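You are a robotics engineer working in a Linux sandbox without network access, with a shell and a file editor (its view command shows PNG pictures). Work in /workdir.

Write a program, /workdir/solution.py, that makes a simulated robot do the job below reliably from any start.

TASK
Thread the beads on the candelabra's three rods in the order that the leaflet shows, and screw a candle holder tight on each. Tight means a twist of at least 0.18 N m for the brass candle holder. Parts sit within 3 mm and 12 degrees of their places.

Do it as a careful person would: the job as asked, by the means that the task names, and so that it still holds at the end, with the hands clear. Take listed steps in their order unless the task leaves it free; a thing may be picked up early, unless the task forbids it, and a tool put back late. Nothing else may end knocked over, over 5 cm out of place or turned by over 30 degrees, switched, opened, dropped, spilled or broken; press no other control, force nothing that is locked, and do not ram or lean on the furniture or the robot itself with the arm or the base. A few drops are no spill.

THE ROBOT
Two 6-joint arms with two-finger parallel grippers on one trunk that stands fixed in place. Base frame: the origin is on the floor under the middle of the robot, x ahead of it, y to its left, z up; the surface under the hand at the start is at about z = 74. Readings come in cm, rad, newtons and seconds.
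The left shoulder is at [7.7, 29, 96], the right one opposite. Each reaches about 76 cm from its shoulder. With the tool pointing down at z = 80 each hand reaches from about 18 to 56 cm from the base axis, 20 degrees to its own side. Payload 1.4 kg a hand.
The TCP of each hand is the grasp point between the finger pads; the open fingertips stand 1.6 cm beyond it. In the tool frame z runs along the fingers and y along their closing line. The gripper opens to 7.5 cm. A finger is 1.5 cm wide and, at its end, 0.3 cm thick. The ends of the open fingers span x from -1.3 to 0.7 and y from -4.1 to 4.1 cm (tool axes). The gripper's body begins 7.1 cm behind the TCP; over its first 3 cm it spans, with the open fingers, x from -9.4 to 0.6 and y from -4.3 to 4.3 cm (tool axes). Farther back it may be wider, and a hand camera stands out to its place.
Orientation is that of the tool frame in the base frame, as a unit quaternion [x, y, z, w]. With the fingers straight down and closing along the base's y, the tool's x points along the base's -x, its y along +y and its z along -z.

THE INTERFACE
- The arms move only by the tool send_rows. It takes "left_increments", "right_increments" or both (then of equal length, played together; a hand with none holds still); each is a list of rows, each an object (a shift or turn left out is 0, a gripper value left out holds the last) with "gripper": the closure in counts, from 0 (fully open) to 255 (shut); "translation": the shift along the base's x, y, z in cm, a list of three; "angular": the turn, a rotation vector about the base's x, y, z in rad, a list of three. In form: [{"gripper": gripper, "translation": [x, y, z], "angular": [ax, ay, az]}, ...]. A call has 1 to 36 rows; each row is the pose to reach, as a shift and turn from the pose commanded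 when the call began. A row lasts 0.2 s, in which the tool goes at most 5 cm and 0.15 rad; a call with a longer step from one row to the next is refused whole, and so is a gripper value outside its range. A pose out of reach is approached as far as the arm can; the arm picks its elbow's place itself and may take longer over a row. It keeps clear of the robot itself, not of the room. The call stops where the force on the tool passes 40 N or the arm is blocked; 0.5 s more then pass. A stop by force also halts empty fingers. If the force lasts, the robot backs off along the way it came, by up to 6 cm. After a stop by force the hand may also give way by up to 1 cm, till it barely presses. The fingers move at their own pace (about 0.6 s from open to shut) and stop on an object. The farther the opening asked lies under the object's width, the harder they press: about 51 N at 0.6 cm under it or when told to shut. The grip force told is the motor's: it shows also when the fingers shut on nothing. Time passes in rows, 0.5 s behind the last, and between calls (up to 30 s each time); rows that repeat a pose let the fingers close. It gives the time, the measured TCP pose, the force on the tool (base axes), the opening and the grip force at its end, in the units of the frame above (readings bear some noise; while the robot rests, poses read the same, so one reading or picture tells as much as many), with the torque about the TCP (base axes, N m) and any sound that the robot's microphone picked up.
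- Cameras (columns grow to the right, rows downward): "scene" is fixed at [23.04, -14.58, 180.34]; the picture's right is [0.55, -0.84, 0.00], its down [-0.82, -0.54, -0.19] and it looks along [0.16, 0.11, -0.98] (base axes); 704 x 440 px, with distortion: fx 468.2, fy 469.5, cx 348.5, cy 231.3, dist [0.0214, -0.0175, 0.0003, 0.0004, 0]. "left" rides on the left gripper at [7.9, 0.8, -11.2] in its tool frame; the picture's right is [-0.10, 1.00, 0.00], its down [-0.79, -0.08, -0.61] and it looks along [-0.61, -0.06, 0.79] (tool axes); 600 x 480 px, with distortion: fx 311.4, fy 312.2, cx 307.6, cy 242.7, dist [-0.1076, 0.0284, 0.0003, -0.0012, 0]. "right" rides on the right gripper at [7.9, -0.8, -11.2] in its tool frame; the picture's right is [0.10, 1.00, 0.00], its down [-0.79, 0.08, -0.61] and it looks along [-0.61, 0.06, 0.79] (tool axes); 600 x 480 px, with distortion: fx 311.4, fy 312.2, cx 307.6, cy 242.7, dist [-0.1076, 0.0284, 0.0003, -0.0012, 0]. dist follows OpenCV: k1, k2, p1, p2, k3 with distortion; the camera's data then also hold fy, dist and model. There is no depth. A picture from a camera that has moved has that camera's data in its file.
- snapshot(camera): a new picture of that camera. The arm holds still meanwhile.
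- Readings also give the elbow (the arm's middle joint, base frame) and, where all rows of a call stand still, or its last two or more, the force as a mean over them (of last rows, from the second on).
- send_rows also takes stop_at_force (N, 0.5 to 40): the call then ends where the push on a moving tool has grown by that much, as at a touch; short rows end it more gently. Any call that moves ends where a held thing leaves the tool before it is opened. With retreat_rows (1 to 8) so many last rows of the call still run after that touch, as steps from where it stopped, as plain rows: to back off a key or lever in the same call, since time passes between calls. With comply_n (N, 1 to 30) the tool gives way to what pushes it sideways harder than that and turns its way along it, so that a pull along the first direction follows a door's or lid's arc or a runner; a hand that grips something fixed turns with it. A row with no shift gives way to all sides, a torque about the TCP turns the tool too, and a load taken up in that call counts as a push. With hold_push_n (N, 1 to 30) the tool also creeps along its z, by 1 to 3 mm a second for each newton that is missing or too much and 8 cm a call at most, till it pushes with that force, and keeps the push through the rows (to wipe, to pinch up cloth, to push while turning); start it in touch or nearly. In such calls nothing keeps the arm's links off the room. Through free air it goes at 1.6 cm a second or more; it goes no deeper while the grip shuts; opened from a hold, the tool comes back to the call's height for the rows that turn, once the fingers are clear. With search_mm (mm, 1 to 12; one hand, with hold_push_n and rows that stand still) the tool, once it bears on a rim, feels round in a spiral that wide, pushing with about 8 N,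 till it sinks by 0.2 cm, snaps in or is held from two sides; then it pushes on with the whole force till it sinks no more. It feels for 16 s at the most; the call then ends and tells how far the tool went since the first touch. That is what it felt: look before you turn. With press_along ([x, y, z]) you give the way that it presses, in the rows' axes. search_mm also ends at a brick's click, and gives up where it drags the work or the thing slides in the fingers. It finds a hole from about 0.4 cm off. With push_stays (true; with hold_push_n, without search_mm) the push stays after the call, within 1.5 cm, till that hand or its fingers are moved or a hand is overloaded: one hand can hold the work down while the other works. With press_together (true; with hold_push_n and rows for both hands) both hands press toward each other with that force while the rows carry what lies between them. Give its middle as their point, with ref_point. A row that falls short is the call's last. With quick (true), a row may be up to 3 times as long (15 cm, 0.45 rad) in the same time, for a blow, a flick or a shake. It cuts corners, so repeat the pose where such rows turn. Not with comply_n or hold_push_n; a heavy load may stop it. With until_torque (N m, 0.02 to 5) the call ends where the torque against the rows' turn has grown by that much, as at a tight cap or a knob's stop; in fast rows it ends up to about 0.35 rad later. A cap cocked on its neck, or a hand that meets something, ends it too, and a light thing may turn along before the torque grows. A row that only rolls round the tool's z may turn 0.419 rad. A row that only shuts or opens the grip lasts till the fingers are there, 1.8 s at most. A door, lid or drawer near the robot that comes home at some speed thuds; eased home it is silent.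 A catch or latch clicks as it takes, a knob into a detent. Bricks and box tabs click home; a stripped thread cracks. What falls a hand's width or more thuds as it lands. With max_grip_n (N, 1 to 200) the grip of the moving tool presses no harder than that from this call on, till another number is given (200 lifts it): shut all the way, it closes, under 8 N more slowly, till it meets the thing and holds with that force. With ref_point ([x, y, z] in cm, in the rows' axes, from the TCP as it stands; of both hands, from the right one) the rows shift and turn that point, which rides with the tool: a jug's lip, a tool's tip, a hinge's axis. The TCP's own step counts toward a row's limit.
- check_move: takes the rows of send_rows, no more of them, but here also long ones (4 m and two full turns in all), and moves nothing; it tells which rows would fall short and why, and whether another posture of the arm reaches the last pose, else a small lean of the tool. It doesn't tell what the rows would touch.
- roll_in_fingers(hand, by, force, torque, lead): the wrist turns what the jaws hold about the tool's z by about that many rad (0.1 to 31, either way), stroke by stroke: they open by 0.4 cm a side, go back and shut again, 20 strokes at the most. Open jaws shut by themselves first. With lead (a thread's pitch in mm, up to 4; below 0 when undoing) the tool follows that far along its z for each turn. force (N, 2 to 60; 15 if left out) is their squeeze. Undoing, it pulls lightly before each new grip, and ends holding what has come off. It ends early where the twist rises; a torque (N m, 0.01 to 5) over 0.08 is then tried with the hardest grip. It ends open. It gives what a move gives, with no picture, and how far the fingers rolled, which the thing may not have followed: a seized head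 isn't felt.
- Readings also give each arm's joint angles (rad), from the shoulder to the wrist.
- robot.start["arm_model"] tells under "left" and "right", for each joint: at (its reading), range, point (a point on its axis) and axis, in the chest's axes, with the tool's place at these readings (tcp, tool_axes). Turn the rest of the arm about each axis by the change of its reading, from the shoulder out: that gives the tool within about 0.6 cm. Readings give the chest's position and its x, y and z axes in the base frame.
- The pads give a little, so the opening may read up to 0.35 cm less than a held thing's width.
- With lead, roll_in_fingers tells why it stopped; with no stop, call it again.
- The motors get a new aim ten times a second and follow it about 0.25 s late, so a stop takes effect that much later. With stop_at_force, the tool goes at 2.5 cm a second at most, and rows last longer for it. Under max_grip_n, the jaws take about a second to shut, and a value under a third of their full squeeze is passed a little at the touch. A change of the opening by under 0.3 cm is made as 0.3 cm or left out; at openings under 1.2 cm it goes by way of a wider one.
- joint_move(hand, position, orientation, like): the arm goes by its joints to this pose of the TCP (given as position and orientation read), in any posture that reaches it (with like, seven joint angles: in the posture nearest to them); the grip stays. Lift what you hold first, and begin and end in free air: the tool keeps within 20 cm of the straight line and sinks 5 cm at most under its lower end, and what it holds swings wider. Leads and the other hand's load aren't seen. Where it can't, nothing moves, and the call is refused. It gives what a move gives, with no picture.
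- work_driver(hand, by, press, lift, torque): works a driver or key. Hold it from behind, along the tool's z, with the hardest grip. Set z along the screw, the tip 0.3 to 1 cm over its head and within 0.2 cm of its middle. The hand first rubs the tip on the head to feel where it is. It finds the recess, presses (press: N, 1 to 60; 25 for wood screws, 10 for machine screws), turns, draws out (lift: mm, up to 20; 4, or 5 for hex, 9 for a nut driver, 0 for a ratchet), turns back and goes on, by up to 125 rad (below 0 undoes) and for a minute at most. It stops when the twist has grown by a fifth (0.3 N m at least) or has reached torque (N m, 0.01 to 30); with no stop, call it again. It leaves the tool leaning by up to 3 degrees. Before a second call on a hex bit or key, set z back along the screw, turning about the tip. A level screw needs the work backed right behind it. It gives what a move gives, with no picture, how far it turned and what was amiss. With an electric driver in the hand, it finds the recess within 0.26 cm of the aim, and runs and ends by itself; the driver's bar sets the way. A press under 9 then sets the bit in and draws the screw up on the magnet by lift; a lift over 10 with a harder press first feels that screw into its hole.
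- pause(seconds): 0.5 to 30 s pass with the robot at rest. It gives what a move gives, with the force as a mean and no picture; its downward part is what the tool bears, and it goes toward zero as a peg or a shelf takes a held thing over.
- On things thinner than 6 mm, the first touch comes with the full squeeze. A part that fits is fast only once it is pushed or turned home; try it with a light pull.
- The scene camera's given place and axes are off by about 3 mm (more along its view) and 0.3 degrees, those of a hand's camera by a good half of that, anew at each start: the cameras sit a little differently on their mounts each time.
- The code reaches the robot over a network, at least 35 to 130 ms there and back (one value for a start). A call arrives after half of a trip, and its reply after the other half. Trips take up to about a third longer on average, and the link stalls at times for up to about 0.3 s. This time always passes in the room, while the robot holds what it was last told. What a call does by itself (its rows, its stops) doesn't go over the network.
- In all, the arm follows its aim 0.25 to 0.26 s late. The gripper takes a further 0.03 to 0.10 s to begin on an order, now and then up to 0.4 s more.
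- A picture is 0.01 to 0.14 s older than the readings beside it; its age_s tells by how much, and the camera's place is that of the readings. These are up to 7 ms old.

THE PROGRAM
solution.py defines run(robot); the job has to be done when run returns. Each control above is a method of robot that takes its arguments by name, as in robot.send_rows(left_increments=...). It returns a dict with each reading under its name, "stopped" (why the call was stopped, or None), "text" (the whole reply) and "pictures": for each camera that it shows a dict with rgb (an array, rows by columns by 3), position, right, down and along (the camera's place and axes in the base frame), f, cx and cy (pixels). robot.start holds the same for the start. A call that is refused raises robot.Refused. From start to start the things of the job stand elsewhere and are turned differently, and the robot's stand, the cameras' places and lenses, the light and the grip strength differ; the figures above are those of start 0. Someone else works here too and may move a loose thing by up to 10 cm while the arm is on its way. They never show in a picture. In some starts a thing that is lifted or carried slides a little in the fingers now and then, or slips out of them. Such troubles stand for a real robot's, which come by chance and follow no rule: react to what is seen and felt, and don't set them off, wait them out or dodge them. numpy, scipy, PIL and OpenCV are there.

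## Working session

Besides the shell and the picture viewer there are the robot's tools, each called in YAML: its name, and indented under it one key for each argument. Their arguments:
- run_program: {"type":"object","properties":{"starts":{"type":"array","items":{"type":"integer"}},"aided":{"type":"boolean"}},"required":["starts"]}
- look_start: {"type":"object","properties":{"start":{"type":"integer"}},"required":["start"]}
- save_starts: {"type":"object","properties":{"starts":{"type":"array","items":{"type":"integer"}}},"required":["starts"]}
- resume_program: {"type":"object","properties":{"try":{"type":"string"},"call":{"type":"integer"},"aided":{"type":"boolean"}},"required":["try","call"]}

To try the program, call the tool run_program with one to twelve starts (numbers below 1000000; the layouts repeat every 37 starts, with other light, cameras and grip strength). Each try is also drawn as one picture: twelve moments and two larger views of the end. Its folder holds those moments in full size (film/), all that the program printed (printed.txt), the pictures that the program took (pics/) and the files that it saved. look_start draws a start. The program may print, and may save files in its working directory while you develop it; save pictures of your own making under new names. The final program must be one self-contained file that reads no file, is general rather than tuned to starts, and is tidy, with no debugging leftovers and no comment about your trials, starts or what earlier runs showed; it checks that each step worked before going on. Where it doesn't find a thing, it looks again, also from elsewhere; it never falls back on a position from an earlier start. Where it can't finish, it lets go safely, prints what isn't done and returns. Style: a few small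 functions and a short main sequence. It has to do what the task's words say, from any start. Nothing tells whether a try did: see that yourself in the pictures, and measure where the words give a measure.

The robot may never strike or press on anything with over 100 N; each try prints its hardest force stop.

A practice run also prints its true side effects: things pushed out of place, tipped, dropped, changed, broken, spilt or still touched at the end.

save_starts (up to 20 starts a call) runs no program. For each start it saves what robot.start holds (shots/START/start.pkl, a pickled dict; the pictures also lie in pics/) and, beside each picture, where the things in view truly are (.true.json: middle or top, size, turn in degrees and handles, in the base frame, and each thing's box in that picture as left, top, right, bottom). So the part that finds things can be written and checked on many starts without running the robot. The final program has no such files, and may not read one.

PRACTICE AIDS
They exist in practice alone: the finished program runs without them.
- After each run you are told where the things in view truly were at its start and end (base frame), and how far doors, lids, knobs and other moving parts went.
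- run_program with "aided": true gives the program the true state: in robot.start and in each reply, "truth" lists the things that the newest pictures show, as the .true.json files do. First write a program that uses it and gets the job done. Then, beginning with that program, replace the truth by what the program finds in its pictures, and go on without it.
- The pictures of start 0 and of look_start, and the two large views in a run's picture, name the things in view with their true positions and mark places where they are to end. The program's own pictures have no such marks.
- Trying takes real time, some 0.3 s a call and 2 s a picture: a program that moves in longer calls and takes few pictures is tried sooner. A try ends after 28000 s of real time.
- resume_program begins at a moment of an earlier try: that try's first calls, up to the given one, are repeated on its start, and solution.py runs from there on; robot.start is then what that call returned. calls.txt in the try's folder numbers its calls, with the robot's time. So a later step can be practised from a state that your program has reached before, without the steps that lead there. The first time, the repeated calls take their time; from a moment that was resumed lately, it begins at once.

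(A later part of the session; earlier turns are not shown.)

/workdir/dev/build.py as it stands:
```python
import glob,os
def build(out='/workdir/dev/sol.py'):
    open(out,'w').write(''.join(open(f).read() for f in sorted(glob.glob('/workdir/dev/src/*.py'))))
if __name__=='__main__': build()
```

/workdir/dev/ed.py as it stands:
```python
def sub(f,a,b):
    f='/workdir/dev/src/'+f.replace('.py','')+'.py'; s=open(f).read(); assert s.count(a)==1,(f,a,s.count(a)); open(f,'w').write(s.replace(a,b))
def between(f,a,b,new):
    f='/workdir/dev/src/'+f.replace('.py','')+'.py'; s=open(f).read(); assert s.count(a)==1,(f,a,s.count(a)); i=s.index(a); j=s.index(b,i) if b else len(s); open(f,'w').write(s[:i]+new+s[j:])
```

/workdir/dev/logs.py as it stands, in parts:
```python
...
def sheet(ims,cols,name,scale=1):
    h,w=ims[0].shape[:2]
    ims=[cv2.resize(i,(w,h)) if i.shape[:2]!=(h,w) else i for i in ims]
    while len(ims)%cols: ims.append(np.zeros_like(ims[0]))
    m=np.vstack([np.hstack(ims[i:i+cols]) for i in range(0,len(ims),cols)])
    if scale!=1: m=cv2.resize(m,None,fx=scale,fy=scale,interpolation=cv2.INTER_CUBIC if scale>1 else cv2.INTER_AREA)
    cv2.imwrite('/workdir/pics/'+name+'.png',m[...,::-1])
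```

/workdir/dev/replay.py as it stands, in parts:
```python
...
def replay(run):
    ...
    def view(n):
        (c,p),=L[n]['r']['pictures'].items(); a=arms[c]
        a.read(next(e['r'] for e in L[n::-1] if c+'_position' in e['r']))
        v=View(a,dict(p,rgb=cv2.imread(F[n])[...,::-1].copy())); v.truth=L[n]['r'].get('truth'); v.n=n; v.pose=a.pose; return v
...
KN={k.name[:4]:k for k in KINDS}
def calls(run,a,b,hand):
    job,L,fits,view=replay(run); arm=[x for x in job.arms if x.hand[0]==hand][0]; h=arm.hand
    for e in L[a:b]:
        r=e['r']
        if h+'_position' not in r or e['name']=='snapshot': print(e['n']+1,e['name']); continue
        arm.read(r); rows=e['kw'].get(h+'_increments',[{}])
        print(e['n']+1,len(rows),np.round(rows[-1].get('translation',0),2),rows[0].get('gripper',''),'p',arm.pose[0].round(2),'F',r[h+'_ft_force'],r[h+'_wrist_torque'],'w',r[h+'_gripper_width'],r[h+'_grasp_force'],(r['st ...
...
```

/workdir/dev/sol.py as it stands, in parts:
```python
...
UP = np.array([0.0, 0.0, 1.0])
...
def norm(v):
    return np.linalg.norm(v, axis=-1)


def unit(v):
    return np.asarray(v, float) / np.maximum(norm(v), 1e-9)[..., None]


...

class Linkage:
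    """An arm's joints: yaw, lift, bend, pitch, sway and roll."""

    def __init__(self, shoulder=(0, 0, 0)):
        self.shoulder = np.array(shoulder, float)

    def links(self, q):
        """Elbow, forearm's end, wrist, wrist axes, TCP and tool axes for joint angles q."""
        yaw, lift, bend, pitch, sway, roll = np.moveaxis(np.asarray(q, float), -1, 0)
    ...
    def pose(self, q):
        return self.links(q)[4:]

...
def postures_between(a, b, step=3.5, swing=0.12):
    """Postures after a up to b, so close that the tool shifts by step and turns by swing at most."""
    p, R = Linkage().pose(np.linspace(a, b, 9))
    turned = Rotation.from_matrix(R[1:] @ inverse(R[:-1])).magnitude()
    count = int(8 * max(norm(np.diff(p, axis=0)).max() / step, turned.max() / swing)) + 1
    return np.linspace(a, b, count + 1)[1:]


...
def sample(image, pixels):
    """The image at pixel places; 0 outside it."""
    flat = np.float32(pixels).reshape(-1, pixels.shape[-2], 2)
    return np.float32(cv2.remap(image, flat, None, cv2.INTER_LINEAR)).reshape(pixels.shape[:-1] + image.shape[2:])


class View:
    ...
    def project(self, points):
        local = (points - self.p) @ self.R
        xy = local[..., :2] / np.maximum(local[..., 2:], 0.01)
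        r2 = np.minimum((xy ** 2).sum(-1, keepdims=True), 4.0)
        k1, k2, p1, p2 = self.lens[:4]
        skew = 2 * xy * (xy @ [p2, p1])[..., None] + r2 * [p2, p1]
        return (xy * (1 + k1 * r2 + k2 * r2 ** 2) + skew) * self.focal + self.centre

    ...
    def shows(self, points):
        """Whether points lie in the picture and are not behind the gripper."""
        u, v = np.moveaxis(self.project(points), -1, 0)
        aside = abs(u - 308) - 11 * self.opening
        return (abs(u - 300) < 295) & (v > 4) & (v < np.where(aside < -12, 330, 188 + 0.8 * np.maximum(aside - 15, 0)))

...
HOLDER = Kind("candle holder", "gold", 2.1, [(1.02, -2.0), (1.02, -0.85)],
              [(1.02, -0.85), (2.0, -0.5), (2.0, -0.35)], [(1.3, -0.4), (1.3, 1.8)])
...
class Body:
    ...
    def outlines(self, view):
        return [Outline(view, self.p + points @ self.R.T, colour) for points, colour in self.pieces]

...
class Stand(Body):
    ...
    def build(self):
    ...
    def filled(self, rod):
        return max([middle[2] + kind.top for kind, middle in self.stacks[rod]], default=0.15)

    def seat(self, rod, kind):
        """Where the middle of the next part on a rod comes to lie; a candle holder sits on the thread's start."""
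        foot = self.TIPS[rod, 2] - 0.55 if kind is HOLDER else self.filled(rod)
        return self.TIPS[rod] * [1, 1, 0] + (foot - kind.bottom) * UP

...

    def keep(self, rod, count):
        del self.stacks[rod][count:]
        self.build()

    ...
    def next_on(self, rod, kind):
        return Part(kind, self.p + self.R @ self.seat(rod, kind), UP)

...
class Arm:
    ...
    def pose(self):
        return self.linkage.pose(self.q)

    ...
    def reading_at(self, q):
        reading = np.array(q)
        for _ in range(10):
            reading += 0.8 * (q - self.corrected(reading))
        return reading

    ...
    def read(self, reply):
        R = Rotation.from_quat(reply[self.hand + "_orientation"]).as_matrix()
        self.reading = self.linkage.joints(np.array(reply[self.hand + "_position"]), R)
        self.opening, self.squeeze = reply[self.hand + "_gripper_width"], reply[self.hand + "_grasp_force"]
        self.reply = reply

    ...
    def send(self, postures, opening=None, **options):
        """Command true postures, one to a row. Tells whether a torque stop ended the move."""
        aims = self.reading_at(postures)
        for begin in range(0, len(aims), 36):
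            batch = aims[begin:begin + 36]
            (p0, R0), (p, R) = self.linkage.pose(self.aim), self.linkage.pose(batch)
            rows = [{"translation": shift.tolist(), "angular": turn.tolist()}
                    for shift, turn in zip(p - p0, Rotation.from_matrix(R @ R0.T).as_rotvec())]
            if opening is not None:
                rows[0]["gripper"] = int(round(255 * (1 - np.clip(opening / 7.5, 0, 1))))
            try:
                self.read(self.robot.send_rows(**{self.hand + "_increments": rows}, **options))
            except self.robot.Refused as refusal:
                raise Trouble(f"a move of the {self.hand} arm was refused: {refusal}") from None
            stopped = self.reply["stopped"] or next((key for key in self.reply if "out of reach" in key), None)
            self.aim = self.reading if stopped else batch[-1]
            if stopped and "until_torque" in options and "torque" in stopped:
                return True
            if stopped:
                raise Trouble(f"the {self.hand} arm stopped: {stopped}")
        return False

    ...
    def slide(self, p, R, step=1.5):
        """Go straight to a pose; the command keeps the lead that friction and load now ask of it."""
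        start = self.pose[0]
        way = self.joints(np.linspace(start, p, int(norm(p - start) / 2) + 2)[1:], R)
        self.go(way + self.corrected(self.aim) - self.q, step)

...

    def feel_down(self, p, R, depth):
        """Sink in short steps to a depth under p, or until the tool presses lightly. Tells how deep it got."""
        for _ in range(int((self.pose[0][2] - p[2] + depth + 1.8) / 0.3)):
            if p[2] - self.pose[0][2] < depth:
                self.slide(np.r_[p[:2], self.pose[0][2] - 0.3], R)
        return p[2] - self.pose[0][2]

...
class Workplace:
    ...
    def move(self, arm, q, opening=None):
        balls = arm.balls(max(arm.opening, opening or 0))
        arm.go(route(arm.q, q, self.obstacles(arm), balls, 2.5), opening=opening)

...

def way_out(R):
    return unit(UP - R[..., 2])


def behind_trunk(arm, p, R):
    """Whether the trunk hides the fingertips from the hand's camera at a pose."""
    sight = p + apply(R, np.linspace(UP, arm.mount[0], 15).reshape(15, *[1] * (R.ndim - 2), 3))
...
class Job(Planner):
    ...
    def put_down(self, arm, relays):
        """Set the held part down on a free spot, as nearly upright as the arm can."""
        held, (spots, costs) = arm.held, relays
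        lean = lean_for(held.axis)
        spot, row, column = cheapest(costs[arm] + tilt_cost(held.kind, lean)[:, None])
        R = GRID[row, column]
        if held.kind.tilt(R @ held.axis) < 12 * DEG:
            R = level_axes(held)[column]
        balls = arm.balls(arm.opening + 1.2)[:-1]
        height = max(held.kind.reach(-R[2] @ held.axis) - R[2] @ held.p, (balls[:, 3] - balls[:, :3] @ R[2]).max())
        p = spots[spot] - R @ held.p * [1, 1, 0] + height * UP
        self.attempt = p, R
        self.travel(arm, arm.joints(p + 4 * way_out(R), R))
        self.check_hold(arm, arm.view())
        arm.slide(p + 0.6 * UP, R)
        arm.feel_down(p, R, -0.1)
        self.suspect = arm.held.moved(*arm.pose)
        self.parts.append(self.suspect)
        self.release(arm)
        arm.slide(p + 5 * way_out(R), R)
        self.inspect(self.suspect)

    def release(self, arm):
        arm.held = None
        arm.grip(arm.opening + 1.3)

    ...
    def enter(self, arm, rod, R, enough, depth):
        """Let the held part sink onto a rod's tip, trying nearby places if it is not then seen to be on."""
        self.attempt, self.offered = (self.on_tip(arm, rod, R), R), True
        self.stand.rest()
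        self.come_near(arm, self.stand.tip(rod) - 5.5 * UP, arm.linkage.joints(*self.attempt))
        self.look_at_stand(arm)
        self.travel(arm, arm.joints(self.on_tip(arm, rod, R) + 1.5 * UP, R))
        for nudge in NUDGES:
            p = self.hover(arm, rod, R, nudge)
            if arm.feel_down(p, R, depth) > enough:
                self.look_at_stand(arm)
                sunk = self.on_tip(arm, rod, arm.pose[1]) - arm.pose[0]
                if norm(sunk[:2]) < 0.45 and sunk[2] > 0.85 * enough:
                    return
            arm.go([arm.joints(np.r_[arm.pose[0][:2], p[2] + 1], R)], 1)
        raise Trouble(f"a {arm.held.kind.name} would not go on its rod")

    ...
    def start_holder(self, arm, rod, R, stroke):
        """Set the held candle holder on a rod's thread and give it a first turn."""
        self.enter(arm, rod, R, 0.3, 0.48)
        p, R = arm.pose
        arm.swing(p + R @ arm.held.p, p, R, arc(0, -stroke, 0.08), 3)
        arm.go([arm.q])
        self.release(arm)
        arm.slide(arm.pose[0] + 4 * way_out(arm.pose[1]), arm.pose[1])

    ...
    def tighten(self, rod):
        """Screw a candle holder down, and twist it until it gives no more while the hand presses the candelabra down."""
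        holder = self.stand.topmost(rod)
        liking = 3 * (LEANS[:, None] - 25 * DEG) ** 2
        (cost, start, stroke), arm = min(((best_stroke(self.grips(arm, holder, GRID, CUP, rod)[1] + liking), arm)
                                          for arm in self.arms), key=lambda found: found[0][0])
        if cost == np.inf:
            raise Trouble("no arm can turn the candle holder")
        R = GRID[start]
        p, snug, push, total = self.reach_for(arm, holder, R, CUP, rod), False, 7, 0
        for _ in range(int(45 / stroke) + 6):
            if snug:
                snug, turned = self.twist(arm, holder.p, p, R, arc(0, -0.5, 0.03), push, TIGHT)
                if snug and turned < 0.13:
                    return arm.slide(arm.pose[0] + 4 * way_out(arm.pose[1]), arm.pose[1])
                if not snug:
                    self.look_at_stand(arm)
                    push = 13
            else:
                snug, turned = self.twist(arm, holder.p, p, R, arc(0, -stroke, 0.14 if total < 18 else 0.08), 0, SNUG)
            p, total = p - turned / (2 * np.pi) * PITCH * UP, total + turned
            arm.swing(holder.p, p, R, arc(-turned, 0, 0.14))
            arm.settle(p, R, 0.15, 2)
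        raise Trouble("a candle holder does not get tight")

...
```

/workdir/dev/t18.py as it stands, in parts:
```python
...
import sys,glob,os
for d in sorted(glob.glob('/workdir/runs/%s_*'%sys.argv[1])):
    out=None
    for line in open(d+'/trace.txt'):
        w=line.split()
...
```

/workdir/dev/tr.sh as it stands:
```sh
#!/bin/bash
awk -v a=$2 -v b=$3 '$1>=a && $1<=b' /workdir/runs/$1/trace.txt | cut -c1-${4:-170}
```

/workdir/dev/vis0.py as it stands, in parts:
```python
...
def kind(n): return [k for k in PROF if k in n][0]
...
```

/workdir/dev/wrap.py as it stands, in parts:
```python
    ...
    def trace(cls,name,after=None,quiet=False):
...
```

```bash
cd /workdir/dev; ./tr.sh 024_start28 1040 1300 130 | grep -v "grip\|fit cand\*"
```

```text
1043    stock [0, 0, 0, 0, 0, 1] stand [53.81  4.62 77.02] -1.0 cand@[31.68 19.1  75.89]/112
1043   done t=1226 real=3986 stand [53.81  4.62 77.02] -1.0
1043   advance cand 1
1043    pick l cand@[31.68 19.1  75.89]/112 h-7/l27 -1.50
1045     fit cand 0.72 [0.72 0.72] [31.73 19.05 75.8 ] moved [ 0.05 -0.05 -0.09] turn 2.9
1047     fit cand 0.85  [31.75 19.12 75.71] moved [ 0.02  0.08 -0.09] turn 3.6
1049     fit cand 0.89  [31.77 19.12 75.73] moved [ 0.02 -0.01  0.02] turn 0.8
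1052    put_down l .
1059     feel_down -0.06 of -0.10, off [ 0.01 -0.08] F [-3.4, -1.0, 2.8]
1061     inspect cand@[47.23 32.24 77.31]/46
1069     stock [0, 0, 0, 0, 0, 1] stand [53.81  4.62 77.02] -1.0 cand@[47.2  32.07 77.13]/52
1069   done t=1263 real=4048 stand [53.81  4.62 77.02] -1.0
1069   advance cand 1
1069    pick l cand@[47.2  32.07 77.13]/52 h-82/l-17 1.00
1071     fit cand 0.80 [0.8 0.8] [47.16 32.01 76.99] moved [-0.04 -0.05 -0.14] turn 2.4
1073     fit cand 0.84  [47.13 32.11 76.9 ] moved [-0.03  0.1  -0.09] turn 0.7
1075     fit cand 0.80  [47.16 32.01 76.88] moved [ 0.03 -0.11 -0.02] turn 0.4
1078    put_down l .
1085     feel_down 0.02 of -0.10, off [ 0.03 -0.06] F [0.5, -1.1, -0.2]
1087     inspect cand@[43.68 -4.87 77.02]/0
1096     stock [0, 0, 0, 0, 0, 1] stand [53.81  4.62 77.02] -1.0
1096   done t=1301 real=4107 stand [53.81  4.62 77.02] -1.0
1096   advance cand 1
1096    pick l cand@[43.39 -4.7  77.1 ]/0 h-37/l47 1.00
1099     fit cand 0.84  [43.41 -4.62 77.13] moved [0.02 0.08 0.03] turn 0.4
1101     fit cand 0.73 [0.73 0.73] [43.45 -4.66 77.15] moved [ 0.05 -0.04  0.02] turn 1.0
1104     fit cand 0.82  [43.51 -4.63 77.19] moved [0.06 0.03 0.04] turn 0.8
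1107    start_holder l 1 h14/l48 1.57
1109     fit stand 0.74 [0.74 0.74] [54.09  4.6  76.97] moved [ 0.28 -0.02 -0.13] turn 1.3
1111     fit stand 0.67 [0.67 0.67] [54.04  4.58 76.89] moved [-0.05 -0.02 -0.08] turn 0.3
1113     fit stand 0.66 [0.66 0.66] [53.94  4.58 76.92] moved [-0.1   0.    0.03] turn 0.3
1121     feel_down 0.28 of 0.48, off [ 0.02 -0.03] F [0.6, -1.3, 4.4]
1123     fit stand 0.68 [0.68 0.67] [53.75  4.45 76.91] moved [-0.19 -0.13 -0.01] turn 0.3
1128     fit stand 0.67 [0.67 0.67] [53.71  4.43 76.94] moved [-0.04 -0.01  0.03] turn 0.3
1137     feel_down -0.05 of 0.48, off [ 0.06 -0.08] F [4.3, -6.0, 6.4]
1139     fit stand 0.66 [0.66 0.67] [53.69  4.44 76.95] moved [-0.02  0.01  0.01] turn 0.1
1143     fit stand 0.66 [0.66 0.66] [53.65  4.4  76.92] moved [-0.04 -0.04 -0.03] turn 0.1
1152     feel_down 0.27 of 0.48, off [ 0.13 -0.03] F [-2.9, 3.4, -0.1]
1154     fit stand 0.67 [0.67 0.67] [53.6   4.39 76.93] moved [-0.05 -0.02  0.01] turn 0.0
1159     fit stand 0.67 [0.67 0.67] [53.6   4.39 76.94] moved [0. 0. 0.] turn 0.1
1168     feel_down 0.35 of 0.48, off [0.11 0.09] F [-2.4, 1.8, 2.5]
1169     fit stand 0.70 [0.7  0.71] [53.6   4.44 76.76] moved [ 0.01  0.05 -0.18] turn 0.1
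1171     fit stand 0.59 [0.52 0.64] [53.25  4.58 76.93] moved [-0.35  0.14  0.17] turn 0.2
1176     fit stand 0.63 [0.63 0.63] [53.28  4.71 76.95] moved [0.03 0.13 0.03] turn 0.2
1178     fit stand 0.63 [0.63 0.63] [53.33  4.72 76.96] moved [0.04 0.01 0.01] turn 0.1
1187     feel_down -0.01 of 0.48, off [ 0.13 -0.01] F [-1.5, 1.6, 1.6]
1189     fit stand 0.62 [0.62 0.62] [53.3   4.7  76.91] moved [-0.03 -0.01 -0.05] turn 0.1
1192     fit stand 0.70 [0.7  0.69] [53.22  4.54 76.93] moved [-0.09 -0.17  0.01] turn 0.1
1201     feel_down 0.01 of 0.48, off [0.1  0.07] F [-5.7, 4.2, 3.1]
1202     !! TROUBLE a candle holder would not go on its rod
1202   recover cand 1
1203   advance cand 1
1203    start_holder l 1 h-7/l47 1.31
1205     fit stand 0.75 [0.75 0.74] [53.57  4.74 77.  ] moved [ 0.35  0.2  -0.1 ] turn 1.3
1207     fit stand 0.70 [0.7 0.7] [53.51  4.75 76.95] moved [-0.06  0.01 -0.05] turn 0.2
1209     fit stand 0.69 [0.69 0.69] [53.4   4.74 76.9 ] moved [-0.1  -0.01 -0.05] turn 0.3
1218     feel_down 0.32 of 0.48, off [0.04 0.  ] F [-10.4, 5.5, 0.6]
1219     fit stand 0.71 [0.71 0.71] [53.33  4.72 76.78] moved [-0.07 -0.01 -0.13] turn 0.3
1221     fit stand 0.00 [0.55 0.58] [53.33  4.72 76.78] moved [0. 0. 0.] turn 0.0
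1221     !! TROUBLE the candelabra is not where it was seen
1221   recover cand 1
1222    survey
1272    stock [0, 0, 0, 0, 0, 0] stand [53.   5.  77.1] 0.2
1272    done t=1479 real=4809 stand [53.   5.  77.1] 0.2
1272   advance cand 1
1272    start_holder l 1 h-29/l47 0.79
1274     fit stand 0.80 [0.8 0.8] [53.    4.68 77.01] moved [-0.   -0.32 -0.09] turn 0.8
1276     fit stand 0.72 [0.72 0.71] [53.    4.77 76.93] moved [ 0.    0.09 -0.08] turn 0.3
1280     fit stand 0.71 [0.71 0.71] [53.01  4.82 76.98] moved [0.01 0.05 0.04] turn 0.0
1288     feel_down 0.37 of 0.48, off [0.05 0.01] F [2.0, -0.4, 4.9]
1289     fit stand 0.75 [0.75 0.75] [52.95  4.92 76.93] moved [-0.06  0.1  -0.05] turn 0.1
1295     fit stand 0.77 [0.77 0.77] [52.95  4.85 76.89] moved [-0.   -0.07 -0.04] turn 0.2
1295     fit cand 0.80 [0.8  0.78] [52.91  4.92 93.29] moved [ 0.1  -0.17  0.26] turn 1.4
1295    is_on True
1295   done t=1501 real=4915 stand [52.95  4.85 76.89] 0.1
1295   tighten 1
1297    fit cand 0.83  [53.01  4.69 93.22] moved [ 0.2  -0.4   0.18] turn 0.2
1299    fit cand 0.82  [52.92  4.66 93.22] moved [-0.1  -0.03  0.  ] turn 0.4
```

```bash
cd /workdir/dev; python3 t14.py 024 2>&1 | cut -c1-700; ./tr.sh 024_start17 890 1152 130 | grep -v "grip\|fit cand\*" | cut -c1-100
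```

```text
0.2 0.33 024_start13 948 h0/l41 [ 0.25 -0.03] tilt 0.5 [2.2, -3.9, 4.3]
0.2 0.34 024_start17 914 h0/l46 [ 0.15 -0.01] tilt 0.0 [-2.5, 2.9, 5.0]
0.2 0.35 024_start28 1168 h14/l48 [ 0.31 -0.03] tilt 0.9 [-2.4, 1.8, 2.5]
0.2 0.32 024_start28 1218 h-7/l47 [ 0.2 -0. ] tilt 0.2 [-10.4, 5.5, 0.6]
0.21 0.3 024_start17 1014 h-22/l45 [ 0.13 -0.04] tilt 0.2 [-1.6, 1.0, 6.5]
0.22 0.33 024_start17 963 h0/l46 [ 0.29 -0.01] tilt 1.1 [-0.9, 1.4, 5.3]
0.23 0.33 024_start17 947 h0/l46 [ 0.33 -0.01] tilt 1.5 [0.1, 3.3, 0.7]
0.23 0.33 024_start17 1114 h-45/l44 [ 0.22 -0.03] tilt 0.8 [-0.2, 0.2, 6.7]
0.24 0.38 024_start13 965 h0/l41 [ 0.29 -0.04] tilt 0.6 [-2.8, 2.7, 1.9]
0.26 0.33 024_start13 990 h0/l41 [ 0.42 -0.06] tilt 1.7 [-1.6, 2.0, -0.6]
0.27 0.42 024_start10 945 h14/l29 [ 0.3  -0.06] tilt 1.0 [0.9, -2.1, 7.3]
0.27 0.34 024_start17 1144 h-45/l44 [ 0.28 -0.  ] tilt 1.3 [-0.4, 0.2, 4.6]
0.29 0.42 024_start21 991 h75/l34 [0.09 0.04] tilt 0.5 [2.4, 1.0, 7.0]
0.29 0.33 024_start21 1141 h14/l34 [0.39 0.01] tilt 2.2 [-3.2, 3.1, 3.8]
0.29 0.48 024_start24 990 h14/l23 [0.12 0.07] tilt 0.3 [-4.1, 2.8, 4.6]
0.32 0.37 024_start28 1288 h-29/l47 [ 0.34 -0.03] tilt 1.1 [2.0, -0.4, 4.9]
0.33 0.4 024_start4 1017 h22/l28 [ 0.22 -0.01] tilt 1.1 [0.7, -1.1, 7.5]
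0.38 0.38 024_start16 1062 h75/l40 [ 0.23 -0.03] tilt 0.4 [2.6, -0.5, 6.2]
0.39 0.49 024_start16 786 h7/l33 [ 0.33 -0.05] tilt 2.1 [-4.4, 4.8, -0.6]
0.39 0.6 024_start6 1166 h75/l45 [0.27 0.03] tilt 1.3 [-11.9, -2.8, -1.2]
0.4 0.47 024_start26 994 h75/l42 [ 0.45 -0.01] tilt 1.4 [-5.4, -2.2, 0.1]
0.4 0.44 024_start9 1070 h59/l34 [0.22 0.04] tilt 0.3 [2.7, 1.7, 6.9]
0.42 0.48 024_start13 700 h7/l34 [ 0.3  -0.01] tilt 2.8 [2.8, -2.3, 2.8]
0.42 0.49 024_start16 922 h67/l26 [0.24 0.04] tilt 0.9 [-1.6, -1.7, 5.6]
0.42 0.48 024_start26 726 h14/l40 [ 0.35 -0.01] tilt 1.8 [0.8, 0.1, 4.6]
0.42 0.5 024_start28 758 h22/l39 [ 0.28 -0.05] tilt 1.5 [-0.6, 0.7, 3.1]
0.42 0.48 024_start9 924 h29/l27 [0.22 0.07] tilt 1.3 [-1.3, -0.1, 6.3]
0.43 0.49 024_start17 790 h75/l24 [0.18 0.02] tilt 0.7 [1.9, 0.9, 5.1]
0.43 0.48 024_start20 873 h59/l18 [0.18 0.05] tilt 1.8 [1.6, 0.5, 4.6]
0.43 0.49 024_start20 986 h75/l22 [0.22 0.  ] tilt 0.3 [-0.2, 0.1, 2.3]
0.45 0.5 024_start10 693 h22/l22 [ 0.24 -0.08] tilt 1.5 [-3.5, 3.2, -0.5]
0.45 0.46 024_start21 772 h22/l28 [0.22 0.01] tilt 1.6 [1.3, -0.8, 6.2]
0.46 0.49 024_start20 745 h82/l28 [ 0.08 -0.01] tilt 1.5 [-4.0, -1.9, 1.7]
0.46 0.49 024_start24 736 h29/l17 [0.16 0.02] tilt 2.1 [-2.2, -0.5, 1.6]
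0.46 0.5 024_start4 886 h14/l28 [0.24 0.  ] tilt 2.2 [8.0, -6.2, -0.9]
0.47 0.51 024_start4 779 h29/l28 [ 0.21 -0.05] tilt 1.5 [1.1, -1.1, 1.9]
0.47 0.53 024_start6 832 h14/l45 [ 0.36 -0.05] tilt 1.6 [-7.1, 6.6, 1.4]
0.48 0.48 024_start13 815 h67/l22 [ 0.2  -0.01] tilt 2.1 [8.0, 1.9, 2.3]
0.48 0.42 024_start28 926 h75/l45 [0.13 0.06] tilt 0.4 [3.5, 0.8, 3.6]
0.5 0.52 024_start10 820 h82/l34 [0.23 0.  ] tilt 0.8 [-10.2, -4.9, -2.6]
0.5 0.52 024_start26 851 h67/l40 [ 0.35 -0.03] tilt 2.6 [3.0, 1.0, 2.6]
0.5 0.5 024_start9 718 h67/l40 [0.33 0.08] tilt 1.9 [-0.9, -0.2, 1.5]
0.52 0.51 024_start17 668 h90/l35 [ 0.22 -0.02] tilt 1.9 [3.0, 1.5, 7.2]
0.52 0.53 024_start24 860 h90/l33 [0.26 0.01] tilt 2.0 [4.1, 2.8, 1.0]
0.54 0.55 024_start6 968 h67/l38 [0.41 0.05] tilt 1.5 [-3.1, -0.3, -1.3]
[(-0.02, '024_start17', 930, 'h0/l46'), (0.0, '024_start17', 980, 'h0/l46'), (0.02, '024_start17', 994, 'h0/l46'), (-0.09, '024_start17', 1034, 'h-22/l45'), (0.22, '024_start17', 1051, 'h-22/l45'), (0.25, '024_start17', 1066, 'h-22/l45'), (-0.11, '024_start17', 1080, 'h-22/l45'), (0.25, '024_start17', 1095, 'h-22/l45'), (-0.1, '024_start17', 1130, 'h-45/l44'), (0.25, '024_start21', 957, 'h75/l34'), (0.08, '024_start21', 975, 'h75/l34'), (0.27, '024_start21', 1120, 'h14/l34'), (0.09, '024_start26', 980, 'h75/l42'), (0.19, '024_start28', 895, 'h75/l45'), (0.15, '024_start28', 910, 'h75/l45'), (0.28, '024_start28', 1121, 'h14/l48'), (-0.05, '024_start28', 1137, 'h14/l48'), (0.27, '024_start28',
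gold [0.08 0.02] [0.06 0.06] 0.95
teal [0.15 0.01] [0.06 0.05] 0.97
pink [0.1 0. ] [0.06 0.07] 0.93
pear [0.13 0.  ] [0.06 0.06] 0.97
purp [ 0.07 -0.01] [0.06 0.06] 0.97
 890     fit cand 0.80  [ 21.57 -15.57  77.03] moved [-0.01 -0.26 -0.07] turn 0.3
 892     fit cand 0.84  [ 21.58 -15.53  76.97] moved [ 0.01  0.04 -0.06] turn 0.5
 894     fit cand 0.92  [ 21.58 -15.57  77.08] moved [ 0.   -0.04  0.12] turn 0.5
 898    start_holder l 1 h0/l46 1.57
 900     fit stand 0.71 [0.71 0.71] [39.73 -4.47 77.08] moved [ 0.01  0.16 -0.02] turn 1.1
 902     fit stand 0.70 [0.7  0.72] [39.99 -4.38 77.01] moved [ 0.26  0.09 -0.06] turn 0.3
 905     fit stand 0.69 [0.69 0.68] [39.86 -4.38 76.92] moved [-0.13  0.01 -0.09] turn 0.2
 914     feel_down 0.34 of 0.48, off [ 0.04 -0.02] F [-2.5, 2.9, 5.0]
 915     fit stand 0.68 [0.68 0.68] [39.78 -4.39 76.78] moved [-0.07 -0.02 -0.14] turn 0.2
 917     fit stand 0.66 [0.66 0.65] [39.54 -4.34 76.97] moved [-0.24  0.05  0.19] turn 0.1
 921     fit stand 0.66 [0.66 0.66] [39.55 -4.36 76.93] moved [ 0.01 -0.02 -0.04] turn 0.1
 930     feel_down -0.02 of 0.48, off [ 0.08 -0.07] F [-1.0, 2.4, 4.5]
 932     fit stand 0.67 [0.67 0.67] [39.58 -4.33 76.94] moved [0.03 0.03 0.01] turn 0.1
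 935     fit stand 0.66 [0.66 0.67] [39.45 -4.41 76.92] moved [-0.13 -0.08 -0.02] turn 0.1
 938     fit stand 0.69 [0.69 0.68] [39.42 -4.38 76.93] moved [-0.03  0.03  0.01] turn 0.1
 947     feel_down 0.33 of 0.48, off [ 0.11 -0.12] F [0.1, 3.3, 0.7]
 948     fit stand 0.68 [0.68 0.69] [39.26 -4.46 76.83] moved [-0.16 -0.08 -0.11] turn 0.1
 950     fit stand 0.71 [0.71 0.7 ] [39.33 -4.28 77.13] moved [0.07 0.18 0.3 ] turn 0.1
 953     fit stand 0.67 [0.67 0.69] [39.29 -4.37 76.94] moved [-0.04 -0.09 -0.18] turn 0.1
 963     feel_down 0.33 of 0.48, off [ 0.02 -0.05] F [-0.9, 1.4, 5.3]
 964     fit stand 0.70 [0.7  0.71] [39.22 -4.44 76.83] moved [-0.07 -0.06 -0.12] turn 0.1
 966     fit stand 0.69 [0.69 0.69] [39.11 -4.25 76.92] moved [-0.11  0.18  0.09] turn 0.1
 971     fit stand 0.66 [0.66 0.66] [39.13 -4.26 76.96] moved [ 0.02 -0.01  0.04] turn 0.1
 980     feel_down 0.00 of 0.48, off [-0.06 -0.18] F [-2.9, 4.9, 2.2]
 982     fit stand 0.69 [0.69 0.69] [39.2  -4.24 76.93] moved [ 0.07  0.02 -0.03] turn 0.1
 985     fit stand 0.68 [0.68 0.68] [39.12 -4.3  76.95] moved [-0.08 -0.06  0.02] turn 0.0
 994     feel_down 0.02 of 0.48, off [ 0.08 -0.06] F [-0.8, 2.3, 2.8]
 995     !! TROUBLE a candle holder would not go on its rod
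 995   recover cand 1
 996   advance cand 1
 996    start_holder l 1 h-22/l45 1.31
 998     fit stand 0.77 [0.77 0.76] [39.53 -4.25 76.94] moved [ 0.41  0.04 -0.16] turn 1.0
1000     fit stand 0.73 [0.73 0.73] [39.49 -4.25 76.86] moved [-0.05  0.   -0.08] turn 0.1
1005     fit stand 0.70 [0.7  0.71] [39.52 -4.28 76.88] moved [ 0.03 -0.03  0.02] turn 0.2
1014     feel_down 0.30 of 0.48, off [-0.01  0.02] F [-1.6, 1.0, 6.5]
1015     fit stand 0.72 [0.72 0.72] [39.49 -4.21 76.8 ] moved [-0.03  0.07 -0.09] turn 0.1
1017     fit stand 0.68 [0.68 0.67] [39.26 -4.09 76.91] moved [-0.23  0.12  0.11] turn 0.3
1022     fit stand 0.66 [0.66 0.67] [39.08 -4.07 76.86] moved [-0.18  0.02 -0.05] turn 0.2
1025     fit stand 0.69 [0.69 0.69] [39.09 -4.05 76.87] moved [0.01 0.02 0.02] turn 0.0
1034     feel_down -0.09 of 0.48, off [ 0.17 -0.07] F [0.3, -1.1, 3.0]
1036     fit stand 0.73 [0.73 0.71] [39.06 -4.08 76.88] moved [-0.03 -0.03  0.01] turn 0.1
1041     fit stand 0.68 [0.68 0.68] [39.1  -3.95 76.81] moved [ 0.03  0.14 -0.07] turn 0.1
1051     feel_down 0.22 of 0.48, off [ 0.1  -0.13] F [-1.2, 0.7, 2.8]
1053     fit stand 0.67 [0.66 0.72] [38.92 -3.94 76.75] moved [-0.18  0.01 -0.06] turn 0.2
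1058     fit stand 0.72 [0.72 0.72] [38.97 -3.84 76.85] moved [0.05 0.1  0.1 ] turn 0.1
1066     feel_down 0.25 of 0.48, off [-0.02 -0.05] F [-3.1, 2.7, 4.2]
1068     fit stand 0.69 [0.69 0.69] [38.87 -3.75 76.77] moved [-0.1   0.09 -0.08] turn 0.0
1071     fit stand 0.66 [0.66 0.66] [38.91 -3.64 76.82] moved [0.04 0.12 0.06] turn 0.1
1080     feel_down -0.11 of 0.48, off [ 0.04 -0.1 ] F [-2.3, 0.2, 4.7]
1082     fit stand 0.69 [0.69 0.7 ] [38.8  -3.68 76.85] moved [-0.11 -0.04  0.02] turn 0.2
1087     fit stand 0.73 [0.73 0.73] [38.77 -3.71 76.89] moved [-0.03 -0.03  0.04] turn 0.0
1095     feel_down 0.25 of 0.48, off [ 0.19 -0.31] F [4.4, -6.0, 3.4]
1096     !! TROUBLE a candle holder would not go on its rod
1096   recover cand 1
1097   advance cand 1
1097    start_holder l 1 h-45/l44 1.05
1099     fit stand 0.82  [38.63 -3.62 76.87] moved [-0.14  0.09 -0.23] turn 0.6
1101     fit stand 0.76 [0.76 0.76] [38.6 -3.6 76.9] moved [-0.03  0.02  0.03] turn 0.1
1105     fit stand 0.76 [0.76 0.76] [38.57 -3.59 76.91] moved [-0.03  0.01  0.01] turn 0.1
1114     feel_down 0.33 of 0.48, off [ 0.03 -0.03] F [-0.2, 0.2, 6.7]
1115     fit stand 0.76 [0.76 0.76] [38.58 -3.58 76.81] moved [ 0.01  0.01 -0.1 ] turn 0.1
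1117     fit stand 0.68 [0.68 0.68] [38.45 -3.47 76.75] moved [-0.13  0.1  -0.06] turn 0.2
1122     fit stand 0.70 [0.7  0.69] [38.4  -3.46 76.83] moved [-0.05  0.02  0.08] turn 0.1
1130     feel_down -0.10 of 0.48, off [-0.01 -0.1 ] F [-1.9, 2.8, 3.0]
1132     fit stand 0.71 [0.71 0.72] [38.24 -3.52 76.87] moved [-0.15 -0.07  0.04] turn 0.0
1135     fit stand 0.72 [0.72 0.72] [38.27 -3.51 76.89] moved [0.03 0.01 0.02] turn 0.0
1144     feel_down 0.34 of 0.48, off [ 0.03 -0.08] F [-0.4, 0.2, 4.6]
1145     fit stand 0.76 [0.76 0.75] [38.12 -3.37 76.81] moved [-0.15  0.14 -0.07] turn 0.2
1151     fit stand 0.64 [0.6  0.69] [38.13 -3.27 76.75] moved [ 0.01  0.1  -0.06] turn 0.1
1151     fit cand 0.63 [0.63 0.65] [38.18 -3.14 93.3 ] moved [ 0.08 -0.    0.4 ] turn 1.9
1151    is_on True
1151   done t=1305 real=4822 stand [38.13 -3.27 76.75] 0.1
1151   tighten 1
```

```bash
cd /workdir/dev; cat > t19.py <<'E'
"""holder heights relative to the stand: just started, and tight"""
from replay import *
np.set_printoptions(precision=2,suppress=True,linewidth=200)
for d in sorted(glob.glob('/workdir/runs/024_*')):
    run=os.path.basename(d); job,L,fits,view=replay(run); st=job.stand; out=[]
    for k,r in STEPS[:-3]: st.add(r,k)
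    T=[l.split() for l in open(d+'/trace.txt')]; done=[]
    for w in T:
        if w[1]=='tighten' and int(w[2]) not in done:
            n=int(w[0]); v=view(n-1); f=[f for f in fits if f['n']==n-1 and f['name']=='stand'][0]; st.p,st.R=f['p'],f['R']; st.cov=np.diag(np.square(st.SPREAD))
            done.append(int(w[2])); H=[st.next_on(r,HOLDER) for r in done]
            st.fit(v,.4,6,[o for h in H for o in h.outlines(v)]); s='z%.2f'%st.p[2]
            for r,h in zip(done,H):
                if h.fit(v,.6,5,[o for g in H if g is not h for o in g.outlines(v)]): s+=' %d%s%.2f'%(r,'new' if r==done[-1] else 'T',st.tip(r)[2]-h.p[2]+2)
            out.append(s)
    print(run[9:],' | '.join(out))
E
python3 t19.py
```

```text
10 z77.08 0new0.42 | z77.06 0T0.84 2new0.52 | z77.11 2T0.93 1new0.38
13 z77.13 0new0.48 | z77.02 0T0.60 2new0.81 | z77.01 1new0.41
16 z77.21 0new0.47 | z76.97 2new0.60 | z77.11 0T1.00 2T0.98 1new0.58
17 z76.93 0new0.57 | z77.06 0T0.65 2new0.81 | z76.79 2T0.69 1new0.19
20 z77.05 0new0.60 | z76.99 0T0.46 2new0.75 | z77.11 0T0.98 2T0.86 1new0.66
21 z76.84 0new0.57 | z77.02 0T0.90 2new0.58 | z76.91 2T0.94 1new0.81
24 z77.17 0new0.46 | z77.02 0T0.77 2new0.47 | z77.15 2T0.76 1new0.45
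26 z77.05 0new0.68 | z76.99 0T0.67 2new0.48 | z76.97 0T0.70 2T0.90 1new0.54
28 z77.11 0new0.50 | z77.00 0T0.84 2new0.47 | z76.94 0T0.66 2T0.75 1new0.34
4 z77.13 0new0.46 | z76.94 2new0.29 | z77.15 2T0.87 1new0.38
6 z77.07 0new0.54 | z77.03 0T0.75 2new0.51 | z77.00 0T0.99 2T0.89 1new0.56
9 z76.93 0new0.37 | z76.92 2new0.61 | z76.98 0T0.87 2T0.97 1new0.55
```

```bash
cd /workdir/dev; cat > e26.py <<'E'
from ed import *
sub('e_arm','''        """Command true postures, one to a row. Tells whether a torque stop ended the move."""
        aims = self.reading_at(postures)
''','''        """Command true postures, one to a row if the step allows. Tells whether a torque stop ended the move."""
        aims = self.reading_at(postures)
        aims = np.vstack([postures_between(a, b, 4.8, 0.145) for a, b in zip([self.aim, *aims], aims)])
''')
sub('d_scene','self.TIPS[rod, 2] - 0.55 if','self.TIPS[rod, 2] - 0.5 if')
sub('d_scene','''    def keep(self, rod, count):''','''    def screwed_down(self, rod):
        self.stacks[rod][-1] = HOLDER, self.seat(rod, HOLDER) - 0.4 * UP
        self.build()

    def keep(self, rod, count):''')
sub('h_job','''                if snug and turned < 0.13:
                    return arm.slide(arm.pose[0] + 4 * way_out(arm.pose[1]), arm.pose[1])
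''','''                if snug and turned < 0.13:
                    self.stand.screwed_down(rod)
                    return arm.withdraw()
''')
sub('h_job','''        self.release(arm)
        arm.slide(arm.pose[0] + 4 * way_out(arm.pose[1]), arm.pose[1])
''','''        self.release(arm)
        arm.withdraw()
''')
sub('e_arm','''    def feel_down(''','''    def withdraw(self):
        p, R = self.pose
        self.slide(p + 4 * way_out(R), R)

    def feel_down(''')
sub('g_plan','''def way_out(R):
    return unit(UP - R[..., 2])


''','')
sub('a_core','''class Linkage:''','''def way_out(R):
    """The direction in which the fingers leave a part: between straight up and back along themselves."""
    return unit(UP - R[..., 2])


class Linkage:''')
sub('h_job','self.enter(arm, rod, R, 0.3, 0.48)','self.enter(arm, rod, R, 0.27, 0.48)')
sub('h_job','sunk[2] > 0.85 * enough','sunk[2] > 0.8 * enough')
E
python3 e26.py && python3 build.py; tail -12 /workdir/runs/024_start4/calls.txt | cut -c1-200; python3 -m pyflakes sol.py; awk 'length>130' sol.py | wc -l; ./tr.sh 024_start13 100 140 120 | grep -v "fit"
```

```text
1108 1357.6 s send_rows
1109 1358.6 s send_rows
1110 1363.5 s send_rows
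1111 1364.5 s send_rows
1112 1365.4 s send_rows
1113 1366.6 s send_rows
1114 1367.5 s send_rows
1115 1370.9 s send_rows
1116 1371.9 s send_rows
1117 1373.2 s send_rows
1118 1374.1 s send_rows
1119 1376.4 s send_rows
5
 105    is_on True
 105  done t=129 real=180 stand [43.88 -6.37 77.11] -7.3
 105   advance gold 1
 105    pick r gold@[ 50.58 -29.14  75.65]/0 h0/l17 0
 113     grip 1.76
 115    thread r 1 h29/l16
 126     feel_down 1.00 of 1.00, off [0.03 0.03] F [0.2, 0.5, 1.4]
 133      HEARD thud
 137    is_on True
 137  done t=161 real=233 stand [43.74 -6.3  77.08] -7.4
 137   advance gold 2
 137    pick r gold@[28.6  -1.53 75.65]/0 h52/l17 0
python3.13: No module named pyflakes
```

View /workdir/runs/024_start28/film.png

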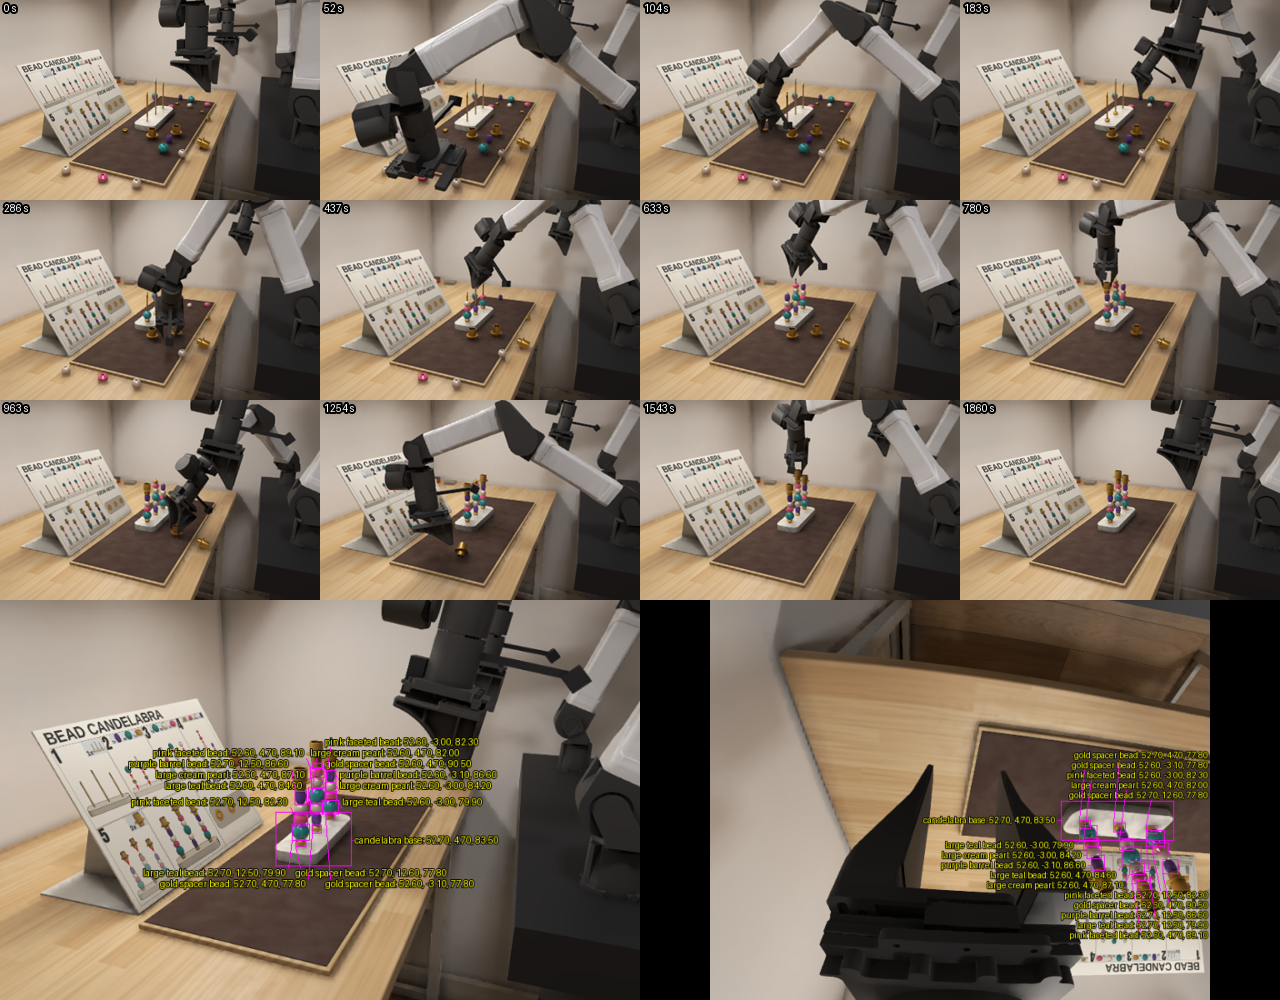

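```bash
cd /workdir/dev; python3 replay.py 024_start13 126 134 r; cat > t20.py <<'E'
"""how far each bead still fell when it was let go"""
from replay import *
rows=[]
for d in sorted(glob.glob('/workdir/runs/%s_*'%sys.argv[1])):
    run=os.path.basename(d); job,L,fits,view=replay(run); st=job.stand; cur=None
    for l in open(d+'/trace.txt'):
        w=l.split()
        if w[1]=='advance': kind=KN[w[2]]
        if w[1]=='thread': cur=(w[2],int(w[3]),w[4]); 
        if w[1]=='feel_down': n=int(w[0])
        if w[1]=='is_on' and w[2]=='True' and cur:
            arm=[a for a in job.arms if a.hand[0]==cur[0]][0]; P=[]
            for e in L[n-1:]:
                r=e['kw'].get(arm.hand+'_increments')
                if r and 'gripper' in r[0]: break
                if r: arm.read(e['r']); P.append(arm.pose[0])
            fall=st.TIPS[cur[1],2]-st.filled(cur[1])-1-(P[0][2]-P[-1][2]); err=P[-1]-P[0]+(len(P)-1)*UP
            rows.append((round(fall,1),run[9:],n,kind.name[:4],cur,len(P)-1,err.round(2))); st.add(cur[1],kind); cur=None
for r in sorted(rows,key=lambda r:-r[0])[:22]: print(*r)
E
python3 t20.py 024
python3 - <<'E'
import cv2,glob,numpy as np
ims=[]
for s in (4,6,9,10,13,16,17,20,21,24,26,28):
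    f=sorted(glob.glob(f'/workdir/runs/024_start{s}/film/*'))
    im=cv2.imread(f[0]); ims.append(im)
print(f,im.shape)
E
```

```text
126 1 [-0.01 -0.08 -0.3 ]  p [43.43 -6.65 92.55] F [0.2, 0.5, 1.4] [-0.02, 0.0, 0.02] w 1.76 59.2 
127 snapshot
128 3 [-0.01  0.   -1.  ]  p [43.43 -6.67 91.6 ] F [-0.6, 0.0, 0.0] [-0.04, 0.06, -0.03] w 1.76 59.0 
129 3 [-0.01  0.03 -1.05]  p [43.39 -6.65 90.65] F [-0.7, 0.4, 0.6] [-0.05, -0.02, -0.01] w 1.76 59.1 
130 3 [ 0.03  0.01 -1.1 ]  p [43.38 -6.56 89.47] F [4.4, 2.0, 0.8] [-0.1, 0.05, 0.02] w 1.76 59.2 
131 2 [ 0.04 -0.09 -0.91]  p [43.47 -6.65 88.53] F [3.2, 2.2, 1.4] [0.0, 0.05, -0.01] w 1.76 59.0 
132 2 [-0.06  0.01 -0.97]  p [43.45 -6.7  87.45] F [-3.4, -1.7, 0.2] [-0.02, 0.05, -0.03] w 1.76 59.2 
133 1 [-0. -0. -0.] 151 p [43.44 -6.72 87.41] F [1.3, 0.7, -0.6] [-0.02, 0.01, 0.01] w 3.05 0.1 
134 8 [0.06 0.04 7.14]  p [43.42 -6.7  94.41] F [-3.6, -1.5, -2.1] [0.04, -0.05, 0.01] w 3.05 0.0 
8.6 16 151 gold ('r', 1, 'h29/l27') 5 [ 0.03 -0.03  0.05]
8.5 17 128 gold ('r', 1, 'h37/l17') 5 [-0.03  0.01 -0.09]
8.5 20 130 gold ('r', 1, 'h29/l17') 5 [ 0.02 -0.01 -0.08]
8.4 13 126 gold ('r', 1, 'h29/l16') 5 [ 0.02 -0.05 -0.1 ]
8.4 24 212 teal ('l', 0, 'h-7/l7') 2 [ 0.03 -0.06  1.18]
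7.6 26 128 gold ('r', 1, 'h29/l32') 6 [ 0.05 -0.01  0.01]
7.5 10 130 gold ('r', 1, 'h45/l33') 6 [-0.    0.01 -0.07]
7.5 24 131 gold ('l', 1, 'h-29/l27') 6 [ 0.02 -0.03 -0.03]
7.5 4 134 gold ('l', 1, 'h-22/l32') 6 [ 0.03 -0.03 -0.03]
7.5 6 127 gold ('r', 1, 'h29/l32') 6 [ 0.    0.04 -0.04]
7.3 21 135 gold ('l', 1, 'h-37/l27') 6 [-0.12  0.03 -0.27]
7.3 28 139 gold ('l', 1, 'h-29/l38') 6 [ 0.02 -0.04 -0.2 ]
7.3 9 135 gold ('r', 1, 'h14/l22') 6 [-0.02 -0.06 -0.26]
6.7 20 274 purp ('r', 1, 'h29/l22') 6 [0.03 0.02 0.29]
6.6 13 270 purp ('r', 1, 'h29/l32') 6 [0.06 0.02 0.13]
6.6 16 315 purp ('r', 1, 'h29/l27') 6 [0.03 0.03 0.11]
6.5 10 288 purp ('l', 1, 'h-29/l27') 6 [0.06 0.04 0.06]
6.5 9 278 purp ('r', 1, 'h14/l27') 6 [ 0.   -0.04  0.02]
6.4 17 275 purp ('r', 1, 'h37/l22') 6 [-0.09  0.14 -0.02]
6.4 6 288 purp ('r', 1, 'h29/l32') 6 [-0.03  0.03 -0.04]
5.9 17 199 teal ('l', 0, 'h-29/l22') 4 [-0.04 -0.13  0.7 ]
5.9 28 330 pink ('r', 0, 'h29/l47') 1 [ 0.07 -0.07  0.64]
['/workdir/runs/024_start28/film/00_0s.png', '/workdir/runs/024_start28/film/01_52s.png', '/workdir/runs/024_start28/film/02_104s.png', '/workdir/runs/024_start28/film/03_183s.png', '/workdir/runs/024_start28/film/04_286s.png', '/workdir/runs/024_start28/film/05_437s.png', '/workdir/runs/024_start28/film/06_633s.png', '/workdir/runs/024_start28/film/07_780s.png', '/workdir/runs/024_start28/film/08_963s.png', '/workdir/runs/024_start28/film/09_1254s.png', '/workdir/runs/024_start28/film/10_1543s.png', '/workdir/runs/024_start28/film/11_1860s.png'] (400, 640, 3)
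```

```bash
cd /workdir/dev; cat > t21.py <<'E'
"""the leaflet of each run, rectified"""
from replay import *
ims=[]
for d in sorted(glob.glob('/workdir/runs/%s_*'%sys.argv[1])):
    run=os.path.basename(d); job,L,fits,view=replay(run); m,A,h=job.board.furniture[0]; o=m-A@[3.5,0,14]
    y,z=np.meshgrid(np.linspace(22,-22,440),np.linspace(30,0,300)); P=o+y[...,None]*A[:,1]+z[...,None]*A[:,2]
    ns=[e['n'] for e in L if e['name']=='snapshot'][:200:2]
    v=max((view(n) for n in ns),key=lambda v:v.shows(P[120::10,::10]).mean()+.3*v.shows(P[::10,::10]).mean()-norm(v.p-m)/100)
    im=np.uint8(sample(v.rgb,v.project(P))); cv2.putText(im,run,(2,14),0,.5,(255,0,0),1); ims.append(im)
sheet(ims,4,'a')
E
python3 t21.py 024
```

```text
(no output)
```

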